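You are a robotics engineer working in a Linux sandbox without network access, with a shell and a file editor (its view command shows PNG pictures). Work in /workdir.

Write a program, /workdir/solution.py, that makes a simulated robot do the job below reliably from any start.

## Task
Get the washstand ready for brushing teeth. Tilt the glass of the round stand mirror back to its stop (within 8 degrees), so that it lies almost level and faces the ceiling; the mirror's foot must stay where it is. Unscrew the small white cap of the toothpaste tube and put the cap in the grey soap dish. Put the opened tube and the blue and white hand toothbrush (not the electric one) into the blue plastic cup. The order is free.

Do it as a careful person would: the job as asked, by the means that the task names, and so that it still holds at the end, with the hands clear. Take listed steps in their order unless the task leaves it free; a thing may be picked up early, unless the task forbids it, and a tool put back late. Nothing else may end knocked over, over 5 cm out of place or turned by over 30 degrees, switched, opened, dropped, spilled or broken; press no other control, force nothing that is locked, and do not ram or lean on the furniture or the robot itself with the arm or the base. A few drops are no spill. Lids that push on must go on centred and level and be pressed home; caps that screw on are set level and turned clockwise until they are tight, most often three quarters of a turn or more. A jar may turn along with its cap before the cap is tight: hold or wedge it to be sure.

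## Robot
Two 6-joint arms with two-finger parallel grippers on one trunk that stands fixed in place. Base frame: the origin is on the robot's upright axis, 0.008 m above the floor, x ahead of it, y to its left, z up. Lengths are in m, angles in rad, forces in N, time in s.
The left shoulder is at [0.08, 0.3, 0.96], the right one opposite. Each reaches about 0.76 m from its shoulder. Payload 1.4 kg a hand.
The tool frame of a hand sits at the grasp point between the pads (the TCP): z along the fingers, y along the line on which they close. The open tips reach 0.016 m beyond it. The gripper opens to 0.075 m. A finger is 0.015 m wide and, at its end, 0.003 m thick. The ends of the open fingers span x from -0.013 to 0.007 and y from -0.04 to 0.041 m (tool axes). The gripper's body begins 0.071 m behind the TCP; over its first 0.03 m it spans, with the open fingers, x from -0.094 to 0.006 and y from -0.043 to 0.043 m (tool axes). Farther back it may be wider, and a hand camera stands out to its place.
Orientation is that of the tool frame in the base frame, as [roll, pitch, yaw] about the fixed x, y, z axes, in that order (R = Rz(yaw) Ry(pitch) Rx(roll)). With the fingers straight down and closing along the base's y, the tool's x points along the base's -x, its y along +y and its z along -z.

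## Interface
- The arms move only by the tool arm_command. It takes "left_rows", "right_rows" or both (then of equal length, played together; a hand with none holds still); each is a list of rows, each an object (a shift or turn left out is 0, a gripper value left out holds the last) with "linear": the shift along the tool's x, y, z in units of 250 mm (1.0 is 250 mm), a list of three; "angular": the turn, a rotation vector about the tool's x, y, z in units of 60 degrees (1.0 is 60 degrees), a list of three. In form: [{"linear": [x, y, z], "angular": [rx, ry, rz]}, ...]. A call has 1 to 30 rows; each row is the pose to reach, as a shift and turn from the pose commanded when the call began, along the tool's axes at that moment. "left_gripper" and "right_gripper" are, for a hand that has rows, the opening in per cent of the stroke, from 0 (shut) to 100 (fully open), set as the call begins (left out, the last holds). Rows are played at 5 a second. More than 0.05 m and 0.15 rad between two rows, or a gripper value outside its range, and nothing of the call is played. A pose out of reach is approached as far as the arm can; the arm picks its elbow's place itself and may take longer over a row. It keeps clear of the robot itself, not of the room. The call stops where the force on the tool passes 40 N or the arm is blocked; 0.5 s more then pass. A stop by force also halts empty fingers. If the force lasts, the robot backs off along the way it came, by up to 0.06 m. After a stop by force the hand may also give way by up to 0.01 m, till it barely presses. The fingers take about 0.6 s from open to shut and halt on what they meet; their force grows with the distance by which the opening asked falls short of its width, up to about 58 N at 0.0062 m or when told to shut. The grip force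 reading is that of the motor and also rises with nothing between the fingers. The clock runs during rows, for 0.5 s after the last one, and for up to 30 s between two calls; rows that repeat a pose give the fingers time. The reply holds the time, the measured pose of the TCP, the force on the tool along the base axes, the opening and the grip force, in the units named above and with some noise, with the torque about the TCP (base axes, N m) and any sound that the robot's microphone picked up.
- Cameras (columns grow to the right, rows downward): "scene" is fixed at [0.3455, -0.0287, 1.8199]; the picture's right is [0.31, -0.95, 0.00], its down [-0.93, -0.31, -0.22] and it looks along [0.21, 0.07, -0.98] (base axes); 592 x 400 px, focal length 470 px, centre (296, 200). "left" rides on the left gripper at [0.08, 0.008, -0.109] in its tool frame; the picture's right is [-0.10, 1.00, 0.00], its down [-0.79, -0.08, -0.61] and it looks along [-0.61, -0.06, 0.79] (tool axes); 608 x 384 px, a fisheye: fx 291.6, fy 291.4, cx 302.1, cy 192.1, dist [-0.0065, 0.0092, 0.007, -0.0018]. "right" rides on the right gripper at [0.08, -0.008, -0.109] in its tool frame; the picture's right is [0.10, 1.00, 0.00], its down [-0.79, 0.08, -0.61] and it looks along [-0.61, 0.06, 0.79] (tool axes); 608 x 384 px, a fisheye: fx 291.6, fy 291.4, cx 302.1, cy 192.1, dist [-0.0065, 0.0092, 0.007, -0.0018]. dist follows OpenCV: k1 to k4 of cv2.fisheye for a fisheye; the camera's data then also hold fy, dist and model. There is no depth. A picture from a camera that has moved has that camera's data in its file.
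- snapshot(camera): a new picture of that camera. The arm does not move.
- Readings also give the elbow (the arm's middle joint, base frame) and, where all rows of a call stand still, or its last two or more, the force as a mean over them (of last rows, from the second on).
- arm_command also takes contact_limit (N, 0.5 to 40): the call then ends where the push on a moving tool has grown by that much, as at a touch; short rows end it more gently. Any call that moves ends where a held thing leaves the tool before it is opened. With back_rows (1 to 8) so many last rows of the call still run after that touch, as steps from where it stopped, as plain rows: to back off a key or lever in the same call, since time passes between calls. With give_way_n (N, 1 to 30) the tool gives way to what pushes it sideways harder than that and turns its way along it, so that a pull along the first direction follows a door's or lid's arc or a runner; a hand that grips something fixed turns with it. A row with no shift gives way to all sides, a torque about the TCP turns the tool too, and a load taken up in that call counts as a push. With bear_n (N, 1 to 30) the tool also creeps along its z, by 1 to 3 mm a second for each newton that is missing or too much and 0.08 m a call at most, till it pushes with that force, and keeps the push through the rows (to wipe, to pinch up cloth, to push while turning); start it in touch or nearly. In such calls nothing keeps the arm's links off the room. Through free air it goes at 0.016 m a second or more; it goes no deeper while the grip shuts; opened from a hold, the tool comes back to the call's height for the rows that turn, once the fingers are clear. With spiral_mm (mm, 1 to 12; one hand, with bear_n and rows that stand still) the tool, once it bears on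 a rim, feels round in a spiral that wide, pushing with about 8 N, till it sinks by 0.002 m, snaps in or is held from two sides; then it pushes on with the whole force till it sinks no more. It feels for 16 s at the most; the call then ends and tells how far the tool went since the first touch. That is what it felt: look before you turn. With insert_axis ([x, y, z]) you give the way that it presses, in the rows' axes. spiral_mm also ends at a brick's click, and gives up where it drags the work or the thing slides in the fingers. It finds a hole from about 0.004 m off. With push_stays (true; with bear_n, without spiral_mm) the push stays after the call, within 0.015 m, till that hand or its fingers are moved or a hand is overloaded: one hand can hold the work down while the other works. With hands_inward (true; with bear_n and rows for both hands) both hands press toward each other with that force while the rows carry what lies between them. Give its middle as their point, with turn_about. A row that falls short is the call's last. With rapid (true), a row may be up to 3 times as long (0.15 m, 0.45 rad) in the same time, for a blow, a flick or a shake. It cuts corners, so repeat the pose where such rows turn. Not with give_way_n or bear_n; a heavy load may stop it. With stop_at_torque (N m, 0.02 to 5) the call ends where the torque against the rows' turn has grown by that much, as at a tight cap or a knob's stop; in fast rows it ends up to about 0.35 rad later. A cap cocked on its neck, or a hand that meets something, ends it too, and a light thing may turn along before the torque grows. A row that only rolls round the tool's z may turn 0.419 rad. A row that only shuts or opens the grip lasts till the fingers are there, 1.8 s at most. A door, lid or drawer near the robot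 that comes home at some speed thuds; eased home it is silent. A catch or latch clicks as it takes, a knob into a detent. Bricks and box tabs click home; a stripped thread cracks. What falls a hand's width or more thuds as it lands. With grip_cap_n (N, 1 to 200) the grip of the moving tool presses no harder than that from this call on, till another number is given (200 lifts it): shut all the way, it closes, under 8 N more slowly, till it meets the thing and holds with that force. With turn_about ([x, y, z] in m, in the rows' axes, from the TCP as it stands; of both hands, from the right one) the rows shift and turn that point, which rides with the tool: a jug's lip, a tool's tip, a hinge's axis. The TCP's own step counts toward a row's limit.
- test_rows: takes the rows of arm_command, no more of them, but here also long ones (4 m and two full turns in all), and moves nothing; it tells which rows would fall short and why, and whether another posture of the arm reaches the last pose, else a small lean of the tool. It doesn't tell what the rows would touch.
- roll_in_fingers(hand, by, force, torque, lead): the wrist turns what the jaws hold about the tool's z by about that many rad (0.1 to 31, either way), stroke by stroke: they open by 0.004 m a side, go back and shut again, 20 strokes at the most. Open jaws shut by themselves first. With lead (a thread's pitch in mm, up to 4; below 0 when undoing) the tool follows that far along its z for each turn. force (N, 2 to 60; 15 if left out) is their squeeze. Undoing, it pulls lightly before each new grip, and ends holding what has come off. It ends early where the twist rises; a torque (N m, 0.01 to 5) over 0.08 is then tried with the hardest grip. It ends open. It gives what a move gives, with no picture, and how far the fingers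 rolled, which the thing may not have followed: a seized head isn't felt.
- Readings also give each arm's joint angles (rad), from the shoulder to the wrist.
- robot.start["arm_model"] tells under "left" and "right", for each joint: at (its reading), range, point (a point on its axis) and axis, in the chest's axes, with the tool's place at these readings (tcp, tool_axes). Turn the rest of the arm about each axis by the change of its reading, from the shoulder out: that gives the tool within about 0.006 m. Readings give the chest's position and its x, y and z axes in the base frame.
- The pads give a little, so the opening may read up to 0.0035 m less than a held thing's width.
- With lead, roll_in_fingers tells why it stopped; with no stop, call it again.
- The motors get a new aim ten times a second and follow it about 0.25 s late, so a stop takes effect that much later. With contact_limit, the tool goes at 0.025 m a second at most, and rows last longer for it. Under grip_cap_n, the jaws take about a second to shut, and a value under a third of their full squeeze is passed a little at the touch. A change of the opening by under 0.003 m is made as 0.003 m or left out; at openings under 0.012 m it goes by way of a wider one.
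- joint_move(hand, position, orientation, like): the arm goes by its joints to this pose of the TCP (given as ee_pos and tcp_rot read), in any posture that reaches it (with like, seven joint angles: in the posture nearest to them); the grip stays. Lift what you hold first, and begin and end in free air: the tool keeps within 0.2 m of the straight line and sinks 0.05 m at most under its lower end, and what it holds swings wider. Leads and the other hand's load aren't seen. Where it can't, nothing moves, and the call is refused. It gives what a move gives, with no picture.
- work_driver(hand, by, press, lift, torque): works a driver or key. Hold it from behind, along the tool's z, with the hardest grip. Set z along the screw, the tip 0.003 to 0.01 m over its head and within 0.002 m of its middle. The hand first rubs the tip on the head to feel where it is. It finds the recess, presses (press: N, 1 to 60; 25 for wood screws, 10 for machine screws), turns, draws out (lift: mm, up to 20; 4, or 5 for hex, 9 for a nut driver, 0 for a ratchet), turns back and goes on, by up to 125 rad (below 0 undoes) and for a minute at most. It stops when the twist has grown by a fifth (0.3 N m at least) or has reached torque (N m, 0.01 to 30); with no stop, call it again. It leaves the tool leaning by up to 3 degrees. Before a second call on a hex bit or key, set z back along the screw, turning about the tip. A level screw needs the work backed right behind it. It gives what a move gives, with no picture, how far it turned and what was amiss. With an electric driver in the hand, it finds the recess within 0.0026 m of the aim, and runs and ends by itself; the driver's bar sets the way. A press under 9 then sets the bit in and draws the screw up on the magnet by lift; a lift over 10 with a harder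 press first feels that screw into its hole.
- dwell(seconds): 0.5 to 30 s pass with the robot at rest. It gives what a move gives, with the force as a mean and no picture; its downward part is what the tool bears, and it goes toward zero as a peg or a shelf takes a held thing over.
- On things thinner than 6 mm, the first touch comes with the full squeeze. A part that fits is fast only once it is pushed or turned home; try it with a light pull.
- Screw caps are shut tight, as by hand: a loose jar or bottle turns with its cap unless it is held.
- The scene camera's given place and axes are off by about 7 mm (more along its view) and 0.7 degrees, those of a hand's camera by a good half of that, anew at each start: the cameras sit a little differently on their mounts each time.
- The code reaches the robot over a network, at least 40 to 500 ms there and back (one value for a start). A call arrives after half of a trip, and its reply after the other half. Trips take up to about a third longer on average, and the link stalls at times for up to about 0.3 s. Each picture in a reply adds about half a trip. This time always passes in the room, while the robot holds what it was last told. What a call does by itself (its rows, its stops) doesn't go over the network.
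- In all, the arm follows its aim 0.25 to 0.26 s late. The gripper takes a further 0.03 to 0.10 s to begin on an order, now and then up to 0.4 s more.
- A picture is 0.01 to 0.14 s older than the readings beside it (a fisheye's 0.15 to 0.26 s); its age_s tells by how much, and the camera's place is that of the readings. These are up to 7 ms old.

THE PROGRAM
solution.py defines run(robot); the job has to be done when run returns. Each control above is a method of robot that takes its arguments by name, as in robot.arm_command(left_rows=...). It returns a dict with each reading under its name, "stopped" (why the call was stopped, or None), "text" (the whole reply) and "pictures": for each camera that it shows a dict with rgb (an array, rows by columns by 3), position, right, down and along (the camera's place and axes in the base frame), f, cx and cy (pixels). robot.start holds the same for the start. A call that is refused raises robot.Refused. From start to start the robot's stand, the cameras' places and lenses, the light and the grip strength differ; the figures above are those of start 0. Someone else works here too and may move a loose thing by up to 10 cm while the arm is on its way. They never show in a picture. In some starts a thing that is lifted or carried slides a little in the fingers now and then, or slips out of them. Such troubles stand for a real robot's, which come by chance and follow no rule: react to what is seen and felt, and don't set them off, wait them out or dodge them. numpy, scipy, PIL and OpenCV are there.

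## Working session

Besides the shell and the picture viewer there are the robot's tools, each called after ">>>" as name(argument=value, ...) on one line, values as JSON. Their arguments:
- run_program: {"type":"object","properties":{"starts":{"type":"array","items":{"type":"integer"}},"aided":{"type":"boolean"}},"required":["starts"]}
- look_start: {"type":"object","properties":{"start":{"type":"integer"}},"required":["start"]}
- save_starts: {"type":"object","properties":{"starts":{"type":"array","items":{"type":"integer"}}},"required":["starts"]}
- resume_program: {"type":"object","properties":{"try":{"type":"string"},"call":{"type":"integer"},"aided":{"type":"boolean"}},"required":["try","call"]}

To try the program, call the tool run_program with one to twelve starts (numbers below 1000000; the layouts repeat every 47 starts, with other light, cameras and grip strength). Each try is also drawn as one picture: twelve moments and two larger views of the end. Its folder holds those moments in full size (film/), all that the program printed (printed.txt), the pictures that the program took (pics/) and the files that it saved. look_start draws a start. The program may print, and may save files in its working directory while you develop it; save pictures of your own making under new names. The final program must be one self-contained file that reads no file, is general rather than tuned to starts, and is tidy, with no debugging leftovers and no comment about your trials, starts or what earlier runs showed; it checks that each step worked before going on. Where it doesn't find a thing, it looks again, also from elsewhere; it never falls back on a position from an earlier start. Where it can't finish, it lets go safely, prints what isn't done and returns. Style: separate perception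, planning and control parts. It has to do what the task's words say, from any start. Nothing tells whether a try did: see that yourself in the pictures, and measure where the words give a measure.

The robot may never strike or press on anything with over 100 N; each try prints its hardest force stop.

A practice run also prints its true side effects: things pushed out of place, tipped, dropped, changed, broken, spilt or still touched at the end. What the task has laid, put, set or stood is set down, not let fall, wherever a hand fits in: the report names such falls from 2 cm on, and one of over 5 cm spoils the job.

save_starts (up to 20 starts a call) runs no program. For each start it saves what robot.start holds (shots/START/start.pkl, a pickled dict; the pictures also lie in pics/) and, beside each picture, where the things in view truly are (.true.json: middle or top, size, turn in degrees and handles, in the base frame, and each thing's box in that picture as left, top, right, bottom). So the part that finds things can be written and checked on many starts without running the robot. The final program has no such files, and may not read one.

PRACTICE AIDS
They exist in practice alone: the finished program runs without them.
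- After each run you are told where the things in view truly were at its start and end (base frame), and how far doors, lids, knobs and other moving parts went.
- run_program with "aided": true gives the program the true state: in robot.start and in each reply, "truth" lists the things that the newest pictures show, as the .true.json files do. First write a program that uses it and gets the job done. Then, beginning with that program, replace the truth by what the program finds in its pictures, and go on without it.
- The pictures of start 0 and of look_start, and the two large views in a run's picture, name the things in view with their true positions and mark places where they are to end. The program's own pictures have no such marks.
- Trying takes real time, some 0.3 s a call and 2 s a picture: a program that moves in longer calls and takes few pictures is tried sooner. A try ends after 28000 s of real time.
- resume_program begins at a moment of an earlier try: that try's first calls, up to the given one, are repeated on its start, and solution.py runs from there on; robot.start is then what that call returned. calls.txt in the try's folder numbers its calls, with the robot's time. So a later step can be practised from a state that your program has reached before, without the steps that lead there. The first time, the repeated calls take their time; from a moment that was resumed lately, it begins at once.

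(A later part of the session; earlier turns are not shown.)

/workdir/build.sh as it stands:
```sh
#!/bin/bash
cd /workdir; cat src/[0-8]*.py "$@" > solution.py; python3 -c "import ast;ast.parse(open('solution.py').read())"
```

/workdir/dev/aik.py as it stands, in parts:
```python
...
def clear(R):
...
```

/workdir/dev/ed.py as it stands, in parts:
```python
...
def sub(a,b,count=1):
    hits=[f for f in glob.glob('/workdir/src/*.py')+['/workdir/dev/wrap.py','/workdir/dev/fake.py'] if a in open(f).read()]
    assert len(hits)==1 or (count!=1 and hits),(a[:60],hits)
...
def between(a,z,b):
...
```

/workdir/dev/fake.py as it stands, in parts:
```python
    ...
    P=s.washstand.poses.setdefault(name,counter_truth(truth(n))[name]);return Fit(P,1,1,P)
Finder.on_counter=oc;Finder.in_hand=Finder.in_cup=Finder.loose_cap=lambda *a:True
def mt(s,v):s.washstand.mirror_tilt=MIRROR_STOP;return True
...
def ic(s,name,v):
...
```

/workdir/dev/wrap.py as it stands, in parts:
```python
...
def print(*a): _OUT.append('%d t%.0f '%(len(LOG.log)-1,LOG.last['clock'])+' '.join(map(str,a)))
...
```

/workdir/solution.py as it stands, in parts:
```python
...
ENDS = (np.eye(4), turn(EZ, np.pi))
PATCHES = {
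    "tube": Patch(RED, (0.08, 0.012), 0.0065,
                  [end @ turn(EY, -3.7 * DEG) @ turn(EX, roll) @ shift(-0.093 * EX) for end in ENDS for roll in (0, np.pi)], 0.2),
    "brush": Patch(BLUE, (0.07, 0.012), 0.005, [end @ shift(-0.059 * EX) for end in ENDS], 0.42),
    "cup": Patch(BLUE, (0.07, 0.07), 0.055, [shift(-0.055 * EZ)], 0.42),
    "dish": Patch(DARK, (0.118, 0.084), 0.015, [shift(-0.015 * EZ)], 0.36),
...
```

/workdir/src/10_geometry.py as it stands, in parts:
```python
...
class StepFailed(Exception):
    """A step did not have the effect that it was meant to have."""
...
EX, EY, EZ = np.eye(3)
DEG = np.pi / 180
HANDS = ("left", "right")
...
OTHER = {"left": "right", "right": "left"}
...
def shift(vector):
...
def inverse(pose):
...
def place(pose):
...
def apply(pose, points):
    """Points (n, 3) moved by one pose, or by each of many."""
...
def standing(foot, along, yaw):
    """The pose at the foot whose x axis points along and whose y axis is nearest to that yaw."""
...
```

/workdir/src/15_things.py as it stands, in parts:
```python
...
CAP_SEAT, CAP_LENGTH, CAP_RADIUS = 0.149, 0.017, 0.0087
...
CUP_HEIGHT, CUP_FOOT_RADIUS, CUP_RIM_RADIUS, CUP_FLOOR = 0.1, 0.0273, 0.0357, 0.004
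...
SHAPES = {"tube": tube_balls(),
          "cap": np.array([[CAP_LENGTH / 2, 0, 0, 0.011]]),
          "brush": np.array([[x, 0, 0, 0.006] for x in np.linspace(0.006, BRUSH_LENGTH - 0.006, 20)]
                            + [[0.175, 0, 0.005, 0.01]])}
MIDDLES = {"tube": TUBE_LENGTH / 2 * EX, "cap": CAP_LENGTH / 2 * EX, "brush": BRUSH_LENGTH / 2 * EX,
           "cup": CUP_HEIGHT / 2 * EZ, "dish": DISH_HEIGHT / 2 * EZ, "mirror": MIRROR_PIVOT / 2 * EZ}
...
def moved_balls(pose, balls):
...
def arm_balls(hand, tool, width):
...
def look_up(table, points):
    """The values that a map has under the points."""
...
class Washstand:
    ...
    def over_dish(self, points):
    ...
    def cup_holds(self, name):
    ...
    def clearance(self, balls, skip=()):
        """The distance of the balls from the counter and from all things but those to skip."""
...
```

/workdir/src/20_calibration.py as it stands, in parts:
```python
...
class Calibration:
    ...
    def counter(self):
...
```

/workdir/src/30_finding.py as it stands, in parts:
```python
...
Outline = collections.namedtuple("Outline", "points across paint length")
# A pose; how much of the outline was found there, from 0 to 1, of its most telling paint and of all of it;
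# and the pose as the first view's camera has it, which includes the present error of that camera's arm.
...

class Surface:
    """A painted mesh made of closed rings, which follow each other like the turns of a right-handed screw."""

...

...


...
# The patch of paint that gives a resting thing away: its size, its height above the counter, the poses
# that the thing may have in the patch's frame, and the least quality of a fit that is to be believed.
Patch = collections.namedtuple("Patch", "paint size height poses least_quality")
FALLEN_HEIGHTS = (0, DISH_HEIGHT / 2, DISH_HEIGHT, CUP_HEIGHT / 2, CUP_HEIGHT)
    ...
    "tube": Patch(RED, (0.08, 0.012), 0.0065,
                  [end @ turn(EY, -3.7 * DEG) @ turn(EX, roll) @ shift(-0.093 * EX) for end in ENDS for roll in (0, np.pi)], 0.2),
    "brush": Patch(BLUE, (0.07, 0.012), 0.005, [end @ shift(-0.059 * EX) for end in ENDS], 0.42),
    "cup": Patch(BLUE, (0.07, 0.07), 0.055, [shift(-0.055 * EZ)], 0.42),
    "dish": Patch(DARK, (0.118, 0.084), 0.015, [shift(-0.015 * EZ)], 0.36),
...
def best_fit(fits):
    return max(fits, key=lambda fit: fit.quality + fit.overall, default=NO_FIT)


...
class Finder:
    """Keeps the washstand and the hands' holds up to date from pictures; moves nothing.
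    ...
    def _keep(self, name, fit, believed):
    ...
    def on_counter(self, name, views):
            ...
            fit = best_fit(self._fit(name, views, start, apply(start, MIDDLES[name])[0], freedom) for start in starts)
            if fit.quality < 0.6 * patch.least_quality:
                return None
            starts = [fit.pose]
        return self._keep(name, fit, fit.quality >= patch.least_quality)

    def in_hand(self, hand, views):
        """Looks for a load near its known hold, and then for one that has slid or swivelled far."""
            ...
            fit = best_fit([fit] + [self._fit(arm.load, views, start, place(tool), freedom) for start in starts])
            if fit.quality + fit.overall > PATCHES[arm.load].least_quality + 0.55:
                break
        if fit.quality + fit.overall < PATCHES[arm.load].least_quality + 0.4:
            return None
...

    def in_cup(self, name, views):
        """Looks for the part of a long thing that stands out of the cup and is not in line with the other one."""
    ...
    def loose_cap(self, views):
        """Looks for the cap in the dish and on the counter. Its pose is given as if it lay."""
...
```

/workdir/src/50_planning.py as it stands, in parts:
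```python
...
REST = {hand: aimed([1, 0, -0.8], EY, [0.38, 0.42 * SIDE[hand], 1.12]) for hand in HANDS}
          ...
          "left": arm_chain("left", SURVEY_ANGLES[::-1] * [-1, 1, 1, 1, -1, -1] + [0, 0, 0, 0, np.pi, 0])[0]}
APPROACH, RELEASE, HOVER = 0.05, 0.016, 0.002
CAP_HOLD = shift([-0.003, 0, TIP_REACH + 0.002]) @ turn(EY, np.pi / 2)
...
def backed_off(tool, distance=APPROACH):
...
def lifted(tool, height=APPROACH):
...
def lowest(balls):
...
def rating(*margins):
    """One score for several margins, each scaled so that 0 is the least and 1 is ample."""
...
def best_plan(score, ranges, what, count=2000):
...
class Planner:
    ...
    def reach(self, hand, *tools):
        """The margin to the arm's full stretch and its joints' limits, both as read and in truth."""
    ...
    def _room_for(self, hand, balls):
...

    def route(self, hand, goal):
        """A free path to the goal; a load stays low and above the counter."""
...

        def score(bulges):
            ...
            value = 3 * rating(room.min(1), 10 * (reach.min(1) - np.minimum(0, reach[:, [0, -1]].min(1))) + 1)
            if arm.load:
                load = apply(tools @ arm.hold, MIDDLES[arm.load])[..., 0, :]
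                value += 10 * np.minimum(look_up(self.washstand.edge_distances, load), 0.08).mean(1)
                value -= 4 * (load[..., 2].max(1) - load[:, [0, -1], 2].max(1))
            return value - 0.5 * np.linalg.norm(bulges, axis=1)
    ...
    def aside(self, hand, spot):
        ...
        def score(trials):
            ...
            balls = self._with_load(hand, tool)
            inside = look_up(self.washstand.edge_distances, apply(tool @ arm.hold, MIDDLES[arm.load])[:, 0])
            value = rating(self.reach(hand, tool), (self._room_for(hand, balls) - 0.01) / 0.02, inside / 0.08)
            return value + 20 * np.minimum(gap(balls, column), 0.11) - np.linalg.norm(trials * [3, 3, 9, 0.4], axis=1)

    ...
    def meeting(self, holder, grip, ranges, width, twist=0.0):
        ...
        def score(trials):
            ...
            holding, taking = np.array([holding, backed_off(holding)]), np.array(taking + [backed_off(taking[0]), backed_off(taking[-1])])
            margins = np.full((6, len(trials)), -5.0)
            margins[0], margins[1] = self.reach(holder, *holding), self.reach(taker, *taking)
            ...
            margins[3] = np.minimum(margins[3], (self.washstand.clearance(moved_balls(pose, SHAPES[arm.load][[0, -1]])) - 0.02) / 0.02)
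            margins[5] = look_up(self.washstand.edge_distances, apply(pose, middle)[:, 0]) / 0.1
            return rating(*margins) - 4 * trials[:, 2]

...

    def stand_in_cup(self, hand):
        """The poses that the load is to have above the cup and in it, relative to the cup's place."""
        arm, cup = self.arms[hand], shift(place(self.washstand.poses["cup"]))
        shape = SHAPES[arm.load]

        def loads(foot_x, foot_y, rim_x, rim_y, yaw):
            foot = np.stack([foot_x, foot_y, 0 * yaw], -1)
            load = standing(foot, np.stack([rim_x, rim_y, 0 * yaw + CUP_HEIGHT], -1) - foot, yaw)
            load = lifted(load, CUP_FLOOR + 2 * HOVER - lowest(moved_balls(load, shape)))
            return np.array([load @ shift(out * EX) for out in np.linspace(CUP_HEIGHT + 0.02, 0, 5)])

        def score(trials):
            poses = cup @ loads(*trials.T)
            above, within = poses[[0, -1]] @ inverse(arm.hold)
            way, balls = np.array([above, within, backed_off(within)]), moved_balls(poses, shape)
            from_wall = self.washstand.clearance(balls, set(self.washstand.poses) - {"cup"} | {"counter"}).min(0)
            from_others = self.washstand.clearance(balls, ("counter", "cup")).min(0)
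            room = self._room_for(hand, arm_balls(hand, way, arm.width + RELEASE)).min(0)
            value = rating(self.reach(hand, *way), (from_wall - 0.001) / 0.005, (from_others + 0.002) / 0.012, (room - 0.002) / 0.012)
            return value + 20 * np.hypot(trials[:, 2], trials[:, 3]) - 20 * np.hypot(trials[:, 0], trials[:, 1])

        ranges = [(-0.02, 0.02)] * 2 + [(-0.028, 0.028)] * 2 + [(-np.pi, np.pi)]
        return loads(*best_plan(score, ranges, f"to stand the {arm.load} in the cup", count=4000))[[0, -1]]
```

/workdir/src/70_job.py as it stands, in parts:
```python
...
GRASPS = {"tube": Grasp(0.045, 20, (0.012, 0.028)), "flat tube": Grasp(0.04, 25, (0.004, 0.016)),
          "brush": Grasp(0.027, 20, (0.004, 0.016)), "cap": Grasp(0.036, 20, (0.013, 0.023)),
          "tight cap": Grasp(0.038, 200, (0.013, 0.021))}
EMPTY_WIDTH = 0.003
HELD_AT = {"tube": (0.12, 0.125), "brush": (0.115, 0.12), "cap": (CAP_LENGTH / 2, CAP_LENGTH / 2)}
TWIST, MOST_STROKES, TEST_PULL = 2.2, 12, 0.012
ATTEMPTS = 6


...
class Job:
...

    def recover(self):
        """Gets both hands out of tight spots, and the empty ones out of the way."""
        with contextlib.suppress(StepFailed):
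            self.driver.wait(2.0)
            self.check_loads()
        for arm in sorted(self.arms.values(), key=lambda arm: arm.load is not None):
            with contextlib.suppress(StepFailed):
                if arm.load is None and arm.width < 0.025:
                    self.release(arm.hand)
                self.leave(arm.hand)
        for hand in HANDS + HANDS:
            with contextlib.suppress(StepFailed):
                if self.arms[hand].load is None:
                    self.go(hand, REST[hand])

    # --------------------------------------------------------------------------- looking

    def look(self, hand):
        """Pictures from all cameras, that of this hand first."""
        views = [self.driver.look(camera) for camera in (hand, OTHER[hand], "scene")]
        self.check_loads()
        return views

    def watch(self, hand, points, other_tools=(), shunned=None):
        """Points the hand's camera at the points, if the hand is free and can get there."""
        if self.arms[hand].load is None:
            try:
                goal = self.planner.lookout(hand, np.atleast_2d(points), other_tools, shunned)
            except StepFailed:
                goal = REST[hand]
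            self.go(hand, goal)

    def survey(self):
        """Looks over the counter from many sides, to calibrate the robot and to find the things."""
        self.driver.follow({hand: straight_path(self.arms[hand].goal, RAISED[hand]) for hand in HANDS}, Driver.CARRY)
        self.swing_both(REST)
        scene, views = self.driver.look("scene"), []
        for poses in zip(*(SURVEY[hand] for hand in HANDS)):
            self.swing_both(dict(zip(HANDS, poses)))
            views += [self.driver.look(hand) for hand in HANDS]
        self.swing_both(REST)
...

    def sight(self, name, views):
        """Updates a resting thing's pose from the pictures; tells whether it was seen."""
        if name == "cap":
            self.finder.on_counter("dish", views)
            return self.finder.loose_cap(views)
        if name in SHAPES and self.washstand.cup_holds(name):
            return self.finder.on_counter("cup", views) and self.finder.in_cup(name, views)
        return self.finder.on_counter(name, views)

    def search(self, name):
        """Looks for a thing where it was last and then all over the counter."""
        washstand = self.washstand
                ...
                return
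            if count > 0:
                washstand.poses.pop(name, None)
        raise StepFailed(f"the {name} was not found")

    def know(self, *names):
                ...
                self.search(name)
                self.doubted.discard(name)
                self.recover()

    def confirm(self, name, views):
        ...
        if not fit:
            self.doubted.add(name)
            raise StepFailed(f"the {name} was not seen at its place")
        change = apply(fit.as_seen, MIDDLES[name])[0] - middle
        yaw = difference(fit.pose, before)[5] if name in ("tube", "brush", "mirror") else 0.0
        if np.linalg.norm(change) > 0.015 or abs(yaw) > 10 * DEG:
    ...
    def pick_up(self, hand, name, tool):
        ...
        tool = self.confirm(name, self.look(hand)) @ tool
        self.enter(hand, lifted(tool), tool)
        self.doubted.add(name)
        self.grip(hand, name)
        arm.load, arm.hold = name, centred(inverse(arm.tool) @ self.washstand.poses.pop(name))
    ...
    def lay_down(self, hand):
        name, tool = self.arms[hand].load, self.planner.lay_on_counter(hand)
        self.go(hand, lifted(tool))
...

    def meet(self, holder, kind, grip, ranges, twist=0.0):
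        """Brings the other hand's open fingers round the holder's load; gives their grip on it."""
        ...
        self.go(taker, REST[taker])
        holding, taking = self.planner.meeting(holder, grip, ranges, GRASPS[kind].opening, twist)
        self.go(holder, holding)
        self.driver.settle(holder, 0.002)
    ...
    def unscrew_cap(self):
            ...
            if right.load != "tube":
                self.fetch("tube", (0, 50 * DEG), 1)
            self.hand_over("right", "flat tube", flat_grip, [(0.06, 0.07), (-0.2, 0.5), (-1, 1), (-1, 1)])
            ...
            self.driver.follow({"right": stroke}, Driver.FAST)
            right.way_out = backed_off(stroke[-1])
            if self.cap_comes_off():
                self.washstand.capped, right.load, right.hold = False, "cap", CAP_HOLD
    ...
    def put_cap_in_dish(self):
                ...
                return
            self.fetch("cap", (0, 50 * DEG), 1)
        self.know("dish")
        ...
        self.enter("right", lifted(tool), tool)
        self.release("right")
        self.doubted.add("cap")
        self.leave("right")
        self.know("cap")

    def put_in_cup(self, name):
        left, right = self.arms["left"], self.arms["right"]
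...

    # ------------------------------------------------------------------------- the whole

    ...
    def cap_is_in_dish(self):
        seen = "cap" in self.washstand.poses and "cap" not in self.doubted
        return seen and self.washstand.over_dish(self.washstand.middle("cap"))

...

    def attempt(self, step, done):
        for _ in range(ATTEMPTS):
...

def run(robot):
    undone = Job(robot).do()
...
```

```bash
cd /workdir && cp -r src /tmp/src_before_ctx && cat > /tmp/e1.py <<'EOF'
import sys;sys.path.insert(0,'/workdir/dev')
from ed import *
# --- thresholds
between('''# A pose; how much of the outline''','''class Surface''','''

class Fit(collections.namedtuple("Fit", "pose quality overall as_seen")):
    """A thing's pose, and how much of its most telling paint's outline and of its whole outline was found there.

    as_seen is the pose as the first view's camera has it, which includes the present error of that camera's arm.
    """

    @property
    def match(self):
        return (self.quality + self.overall) / 2


NO_FIT = Fit(None, 0.0, 0.0, None)


''')
sub('''and the least quality of a fit that is to be believed.''','''and the least match of a fit that is to be believed.''')
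sub('''"paint size height poses least_quality"''','''"paint size height poses least_match"''')
sub('''for end in ENDS for roll in (0, np.pi)], 0.2),''','''for end in ENDS for roll in (0, np.pi)], 0.32),''')
sub('''for end in ENDS], 0.42),''','''for end in ENDS], 0.45),''')
sub('''[shift(-0.055 * EZ)], 0.42),''','''[shift(-0.055 * EZ)], 0.37),''')
sub('''key=lambda fit: fit.quality + fit.overall''','''key=lambda fit: fit.match''')
sub('''            if fit.quality < 0.6 * patch.least_quality:
                return None
            starts = [fit.pose]
        return self._keep(name, fit, fit.quality >= patch.least_quality)''','''            if fit.quality < 0.5 * patch.least_match:
                return None
            starts = [fit.pose]
        return self._keep(name, fit, fit.match >= patch.least_match)''')
sub('''            if fit.quality + fit.overall > PATCHES[arm.load].least_quality + 0.55:
                break
        if fit.quality + fit.overall < PATCHES[arm.load].least_quality + 0.4:''','''            if fit.match > PATCHES[arm.load].least_match + 0.05:
                break
        if fit.match < PATCHES[arm.load].least_match - 0.03:''')
# --- planning: fall risk
sub('''APPROACH, RELEASE, HOVER = 0.05, 0.016, 0.002''','''APPROACH, RELEASE, HOVER, FARTHEST_PICK = 0.05, 0.016, 0.002, 0.76''')
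sub('''    def route(self, hand, goal):''','''    def _fall_risk(self, points):
        """How likely, from 0 to 1, a thing that falls from there is to roll off the counter or out of reach."""
        inside = np.minimum(look_up(self.washstand.edge_distances, points), FARTHEST_PICK - points[..., 0])
        return 1 / (1 + np.exp(inside / (0.03 + 0.3 * np.abs(points[..., 2] - self.washstand.counter))))

    def route(self, hand, goal):''')
sub('''                value += 10 * np.minimum(look_up(self.washstand.edge_distances, load), 0.08).mean(1)
''','''                value -= 30 * (self._fall_risk(load[:, 1:]) * np.linalg.norm(np.diff(load, axis=1), axis=-1)).sum(1)
''')
sub('''            inside = look_up(self.washstand.edge_distances, apply(tool @ arm.hold, MIDDLES[arm.load])[:, 0])
            value = rating(self.reach(hand, tool), (self._room_for(hand, balls) - 0.01) / 0.02, inside / 0.08)
''','''            value = rating(self.reach(hand, tool), (self._room_for(hand, balls) - 0.01) / 0.02)
            value -= 5 * self._fall_risk(apply(tool @ arm.hold, MIDDLES[arm.load])[:, 0])
''')
sub('''            margins = np.full((6, len(trials)), -5.0)''','''            margins = np.full((5, len(trials)), -5.0)''')
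sub('''            margins[5] = look_up(self.washstand.edge_distances, apply(pose, middle)[:, 0]) / 0.1
            return rating(*margins) - 4 * trials[:, 2]''','''            risk = self._fall_risk(apply(pose, [middle, 2 * middle] if twist else middle)).mean(1)
            return rating(*margins) - 3 * trials[:, 2] - 5 * risk''')
# --- job
sub('''"brush": Grasp(0.027, 20, (0.004, 0.016))''','''"brush": Grasp(0.035, 20, (0.004, 0.02))''')
sub('''HELD_AT = {"tube": (0.12, 0.125), "brush": (0.115, 0.12), "cap": (CAP_LENGTH / 2, CAP_LENGTH / 2)}
''','''# Ranges of where along a thing the right hand takes it, and of how the left hand takes the brush by its handle.
HELD_AT = {"tube": (0.12, 0.125), "brush": (0.115, 0.125), "cap": (CAP_LENGTH / 2, CAP_LENGTH / 2)}
BY_THE_HANDLE = [(0.04, 0.05), (0.3, 0.9), (-1, 1)]
TOUCH = 0.003
''')
between('''    def recover(self):''','''    # --------------------------------------------------------------------------- looking''','''    def withdraw(self):
        """Gets both hands out of tight spots, and the empty ones out of the way."""
        for arm in sorted(self.arms.values(), key=lambda arm: arm.load is not None):
            with contextlib.suppress(StepFailed):
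                if arm.load is None and arm.width < 0.025:
                    self.release(arm.hand)
                self.leave(arm.hand)
        for hand in HANDS + HANDS:
            with contextlib.suppress(StepFailed):
                if self.arms[hand].load is None:
                    self.go(hand, REST[hand])

''')
between('''    def sight(self, name, views):''','''    def search(self''','''    def sight(self, name, views):
        """Updates a resting thing's pose from the pictures; tells whether it was seen."""
        if name == "cap":
            self.finder.on_counter("dish", views)
            return self.finder.loose_cap(views)
        fit = None if self.washstand.cup_holds(name) else self.finder.on_counter(name, views)
        if fit is None and (self.washstand.cup_holds(name) or name in self.washstand.fallen):
            return self.finder.on_counter("cup", views) and self.finder.in_cup(name, views)
        return fit

''')
sub('''                self.doubted.discard(name)
                self.recover()''','''                self.doubted.discard(name)
                self.withdraw()''')
sub('''        self.enter(hand, lifted(tool), tool)
        self.doubted.add(name)
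        self.grip(hand, name)''','''        self.doubted.add(name)
        self.enter(hand, lifted(tool), tool)
        self.driver.straight(hand, lifted(tool, -TOUCH), Driver.CREEP)
        self.grip(hand, name)''')
between('''        self.doubted.add(name)
        self.recover()

    def fetch''','''    def meet(self''','''        self.withdraw()

    @contextlib.contextmanager
    def or_lay_down(self, hand):
        """If no plan is found for a load as it is held, lays it down, so that it can be taken anew."""
        try:
            yield
        except StepFailed:
            self.lay_down(hand)
            raise

    def pick_up_somehow(self, name, ways):
        """Picks a thing up in the first of the ways, each a hand and its grips, that can be planned; gives that hand."""
        for hand, grips in ways:
            if self.arms[hand].load is None:
                try:
                    tool = self.planner.pick(hand, name, grips, GRASPS[name].opening)
                except StepFailed:
                    continue
                self.pick_up(hand, name, tool)
                return hand
        return None

    def fetch(self, name, ways):
        """Picks a thing up in one of the ways. If it lies badly for all of them, lays it anew for the next attempt."""
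        self.know(name)
        if self.pick_up_somehow(name, ways):
            return
        for hand in HANDS:
            self.free_hand(hand)
        middle = MIDDLES[name][0]
        other_ways = [(hand, [(low * middle, high * middle), (-0.44, 1.05), (-1, 1)])
                      for low, high in ((1.0, 1.3), (0.3, 1.7)) for hand in HANDS]
        hand = self.pick_up_somehow(name, other_ways)
        if hand is None:
            self.doubted.add(name)
            raise StepFailed(f"no hand can get at the {name}")
        self.go(OTHER[hand], REST[OTHER[hand]])
        self.lay_down(hand)
        raise StepFailed(f"the {name} had to be laid anew")

''')
sub('''        if arm.load:
            self.washstand.poses[arm.load], arm.load = arm.tool @ arm.hold, None
''','''        if arm.load:
            self.doubted.add(arm.load)
            self.washstand.poses[arm.load], arm.load = arm.tool @ arm.hold, None
''')
sub('''        name, tool = self.arms[hand].load, self.planner.lay_on_counter(hand)''','''        tool = self.planner.lay_on_counter(hand)''')
sub('''        holding, taking = self.planner.meeting(holder, grip, ranges, GRASPS[kind].opening, twist)
''','''        with self.or_lay_down(holder):
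            holding, taking = self.planner.meeting(holder, grip, ranges, GRASPS[kind].opening, twist)
''')
sub('''self.fetch("tube", (0, 50 * DEG), 1)''','''self.fetch("tube", [("right", [HELD_AT["tube"], (0.35, 0.9), (1, 1)])])''')
sub('''self.fetch("cap", (0, 50 * DEG), 1)''','''self.fetch("cap", [("right", [HELD_AT["cap"], (0, 0.9), (1, 1)])])''')
sub('''            right.way_out = backed_off(stroke[-1])
''','''            right.way_out = backed_off(stroke[-1], 0.03)
''')
sub('''        self.release("right")
        self.doubted.add("cap")
''','''        self.release("right")
''')
between('''    def put_in_cup(self, name):''','''    # ------------------------------------------------------------------------- the whole''','''    def take_upright(self, name):
        """Gets a long thing into the right hand so that its lower end can be stood in the cup.

        The thin neck of the brush is gripped much better in the air than on the counter.
        """
        left, right = self.arms["left"], self.arms["right"]
        tilts = self.planner.cup_tilts("right", HELD_AT[name][0])
        if name not in (left.load, right.load):
            directly = ("right", [HELD_AT[name], tilts, (-1, -1)])
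            self.fetch(name, [("left", BY_THE_HANDLE), directly] if name == "brush" else [directly])
        if left.load == name:
            self.hand_over("left", name, upright_grip, [HELD_AT[name], tilts, (-0.5, 3.5)])
        self.go("left", REST["left"])

    def put_in_cup(self, name):
        right = self.arms["right"]
        for hand in HANDS:
            self.free_hand(hand, but=name)
        self.know("cup")
        if all(arm.load is None for arm in self.arms.values()):
            self.know(name)
            if self.is_in_cup(name):
                return
        self.take_upright(name)
        with self.or_lay_down("right"):
            loads = self.planner.stand_in_cup("right")
        tools = loads @ inverse(right.hold)
        self.watch("left", place(self.washstand.poses["cup"]) + np.outer([0.03, 0.1, 0.2], EZ), [*tools, backed_off(tools[-1])])
        for stage in range(2):
            self.go("right", loads[stage] @ inverse(right.hold))
            views = self.look("left")
            loads = self.confirm("cup", views) @ loads
            if self.track("right", views) > 0.012:
                raise StepFailed(f"the {name} has slid in the right hand")
        _, above, within = loads @ inverse(right.hold)
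        self.enter("right", above, within)
        self.confirm("cup", self.look("left"))
        right.way_out = backed_off(within)
        self.release("right")
        self.leave("right")
        self.go("right", REST["right"])
        self.review()

    def review(self):
        """Looks whether all that has been put away is where it was put."""
        views = self.look("left")
        for name in [name for name in SHAPES if self.washstand.cup_holds(name)] + ["cap"] * self.cap_is_in_dish():
            self.doubted.add(name)
            if self.sight(name, views):
                self.doubted.discard(name)

''')
between('''    def attempt(self, step, done):''','''def run(robot)''','''    def recover(self):
        """After a setback: lets things come to rest, withdraws and finds out how the loads are held now."""
        with contextlib.suppress(StepFailed):
            self.driver.wait(2.0)
            self.check_loads()
        self.withdraw()
        for hand, arm in self.arms.items():
            with contextlib.suppress(StepFailed):
                if arm.load in PATCHES and not self.finder.in_hand(hand, self.look(hand)):
                    self.watch(OTHER[hand], apply(arm.tool @ arm.hold, MIDDLES[arm.load]))
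                    if not self.finder.in_hand(hand, self.look(hand)):
                        self.withdraw()
                        self.free_hand(hand)

    def attempt(self, step, done):
        for _ in range(ATTEMPTS):
            if done():
                break
            try:
                step()
            except StepFailed as failure:
                print(f"Setback: {failure}")
                if self.planner:
                    self.recover()
        return done()

    def do(self):
        """Does the job and gives what is not done. What a later step has put in doubt is taken up again."""
        if not self.attempt(self.survey, lambda: self.planner is not None):
            return ["anything: the washstand could not be surveyed"]
        goals = [
            Goal("tilting the mirror's glass back", self.tilt_mirror, self.mirror_is_tilted, False),
            Goal("unscrewing the cap", self.unscrew_cap, lambda: not self.washstand.capped, False),
            Goal("putting the cap in the soap dish", self.put_cap_in_dish, self.cap_is_in_dish, True),
            Goal("putting the tube in the cup", lambda: self.put_in_cup("tube"), lambda: self.is_in_cup("tube"), True),
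            Goal("putting the brush in the cup", lambda: self.put_in_cup("brush"), lambda: self.is_in_cup("brush"), False),
        ]
        reached = [goal for goal in goals if not (goal.needs_open_tube and self.washstand.capped)
                   and self.attempt(goal.step, goal.done)]
        for goal in reached:
            self.attempt(goal.step, goal.done)
        for hand, arm in self.arms.items():
            self.attempt(lambda: self.lay_down(hand), lambda: arm.load is None)
        self.withdraw()
        return [goal.what for goal in goals if not goal.done()]


''')
sub('''ATTEMPTS = 6
''','''Goal = collections.namedtuple("Goal", "what step done needs_open_tube")
ATTEMPTS = 7
''')
sub('''        return seen and self.washstand.over_dish(self.washstand.middle("cap"))''','''        return seen and bool(self.washstand.over_dish(self.washstand.middle("cap")))''')
between('''    def stand_in_cup(self, hand):''',None,'''    def stand_in_cup(self, hand):
        """The poses that the load is to have shortly before the cup, above it and in it."""
        arm, cup = self.arms[hand], place(self.washstand.poses["cup"])
        shape = SHAPES[arm.load]

        def loads(foot_x, foot_y, rim_x, rim_y, yaw):
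            foot = np.stack([foot_x, foot_y, 0 * yaw], -1)
            load = standing(cup + foot, np.stack([rim_x, rim_y, 0 * yaw + CUP_HEIGHT], -1) - foot, yaw)
            load = lifted(load, cup[2] + CUP_FLOOR + 2 * HOVER - lowest(moved_balls(load, shape)))
            way_in = [load @ shift(out * EX) for out in np.linspace(CUP_HEIGHT + 0.02, 0, 5)]
            return np.array([shift([-0.06, 0.04, 0]) @ way_in[0], *way_in])

        def score(trials):
            poses = loads(*trials.T)
            before, above, within = poses[[0, 1, -1]] @ inverse(arm.hold)
            way, balls = np.array([before, above, within, backed_off(within)]), moved_balls(poses, shape)
            from_wall = self.washstand.clearance(balls, set(self.washstand.poses) - {"cup"} | {"counter"}).min(0)
            from_others = self.washstand.clearance(balls, ("counter", "cup")).min(0)
            room = self._room_for(hand, arm_balls(hand, way, arm.width + RELEASE)).min(0)
            value = rating(self.reach(hand, *way), (from_wall - 0.001) / 0.005, (from_others + 0.002) / 0.012, (room - 0.002) / 0.012)
            return value + 20 * np.hypot(trials[:, 2], trials[:, 3]) - 20 * np.hypot(trials[:, 0], trials[:, 1])

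        ranges = [(-0.02, 0.02)] * 2 + [(-0.028, 0.028)] * 2 + [(-np.pi, np.pi)]
        return loads(*best_plan(score, ranges, f"to stand the {arm.load} in the cup", count=4000))[[0, 1, -1]]


''')
EOF
python3 /tmp/e1.py && grep -n "recover\|check_holding" src/*.py
```

```text
src/70_job.py:413:    def recover(self):
src/70_job.py:436:                    self.recover()
```

```bash
cd /workdir && cat > /tmp/e2.py <<'EOF'
import sys;sys.path.insert(0,'/workdir/dev')
from ed import *
sub('''"""The poses that the load is to have shortly before the cup, above it and in it."""
        arm, cup = self.arms[hand], place(self.washstand.poses["cup"])''','''"""The poses that the load is to have shortly before the cup, above it and in it, relative to the cup's place."""
        arm, cup = self.arms[hand], shift(place(self.washstand.poses["cup"]))''')
sub('''standing(cup + foot, np.stack''','''standing(foot, np.stack''')
sub('''lifted(load, cup[2] + CUP_FLOOR''','''lifted(load, CUP_FLOOR''')
sub('''            poses = loads(*trials.T)
            before,''','''            poses = cup @ loads(*trials.T)
            before,''')
between('''        tools = loads @ inverse(right.hold)
        self.watch("left", place''','''        self.enter("right", above, within)''','''        cup = shift(place(self.washstand.poses["cup"]))
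        tools = cup @ loads @ inverse(right.hold)
        self.watch("left", apply(cup, np.outer([0.03, 0.1, 0.2], EZ)), [*tools, backed_off(tools[-1])])
        for stage in range(2):
            self.go("right", tools[stage])
            cup, views = shift(place(self.washstand.poses["cup"])), self.look("left")
            cup = self.confirm("cup", views) @ cup
            if self.track("right", views) > 0.012:
                raise StepFailed(f"the {name} has slid in the right hand")
            tools = cup @ loads @ inverse(right.hold)
        _, above, within = tools
''')
sub('''            if count > 0:
                washstand.poses.pop(name, None)
''','''            if count > 0 and washstand.poses.pop(name, None) is not None and name in SHAPES:
                washstand.fallen[name] = last
''')
sub('''                return
            self.fetch("cap",''','''                return
            self.make_room("left", self.washstand.middle("cap"))
            self.fetch("cap",''')
sub('''Finder.on_counter=oc;''','''Job.review=lambda s:s.doubted.clear() or [ic(s.finder,k,0) for k in ('tube','brush') if s.washstand.cup_holds(k)]
Finder.on_counter=oc;''')
EOF
python3 /tmp/e2.py && cd dev && export OMP_NUM_THREADS=1 && (timeout 570 python3 fake.py 0 1 2 3 4 5 6 7 > /tmp/f1.txt 2>&1 & timeout 570 python3 fake.py 20 21 22 23 24 25 26 27 > /tmp/f2.txt 2>&1; wait; cat /tmp/f1.txt /tmp/f2.txt)
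```

```text
0 The washstand is ready.
   clock 296 calls 113 pics 83 cpu 81
1 The washstand is ready.
   clock 296 calls 113 pics 83 cpu 81
2 The washstand is ready.
   clock 294 calls 113 pics 83 cpu 75
3 The washstand is ready.
   clock 295 calls 113 pics 83 cpu 74
4 The washstand is ready.
   clock 293 calls 113 pics 83 cpu 75
5 The washstand is ready.
   clock 287 calls 113 pics 83 cpu 82
6 The washstand is ready.
   clock 289 calls 113 pics 83 cpu 85
20 The washstand is ready.
   clock 296 calls 113 pics 83 cpu 82
21 The washstand is ready.
   clock 290 calls 113 pics 83 cpu 80
22 The washstand is ready.
   clock 294 calls 113 pics 83 cpu 75
23 The washstand is ready.
   clock 300 calls 114 pics 83 cpu 80
24 The washstand is ready.
   clock 297 calls 113 pics 83 cpu 75
25 The washstand is ready.
   clock 298 calls 113 pics 83 cpu 81
26 The washstand is ready.
   clock 291 calls 113 pics 83 cpu 85
```

```bash
cd /workdir && ./build.sh dev/wrap.py && du -sh runs && df -h /workdir | tail -1
```

```text
3.0G	runs
/dev/vda        252G  4.6G   77G   6% /
```

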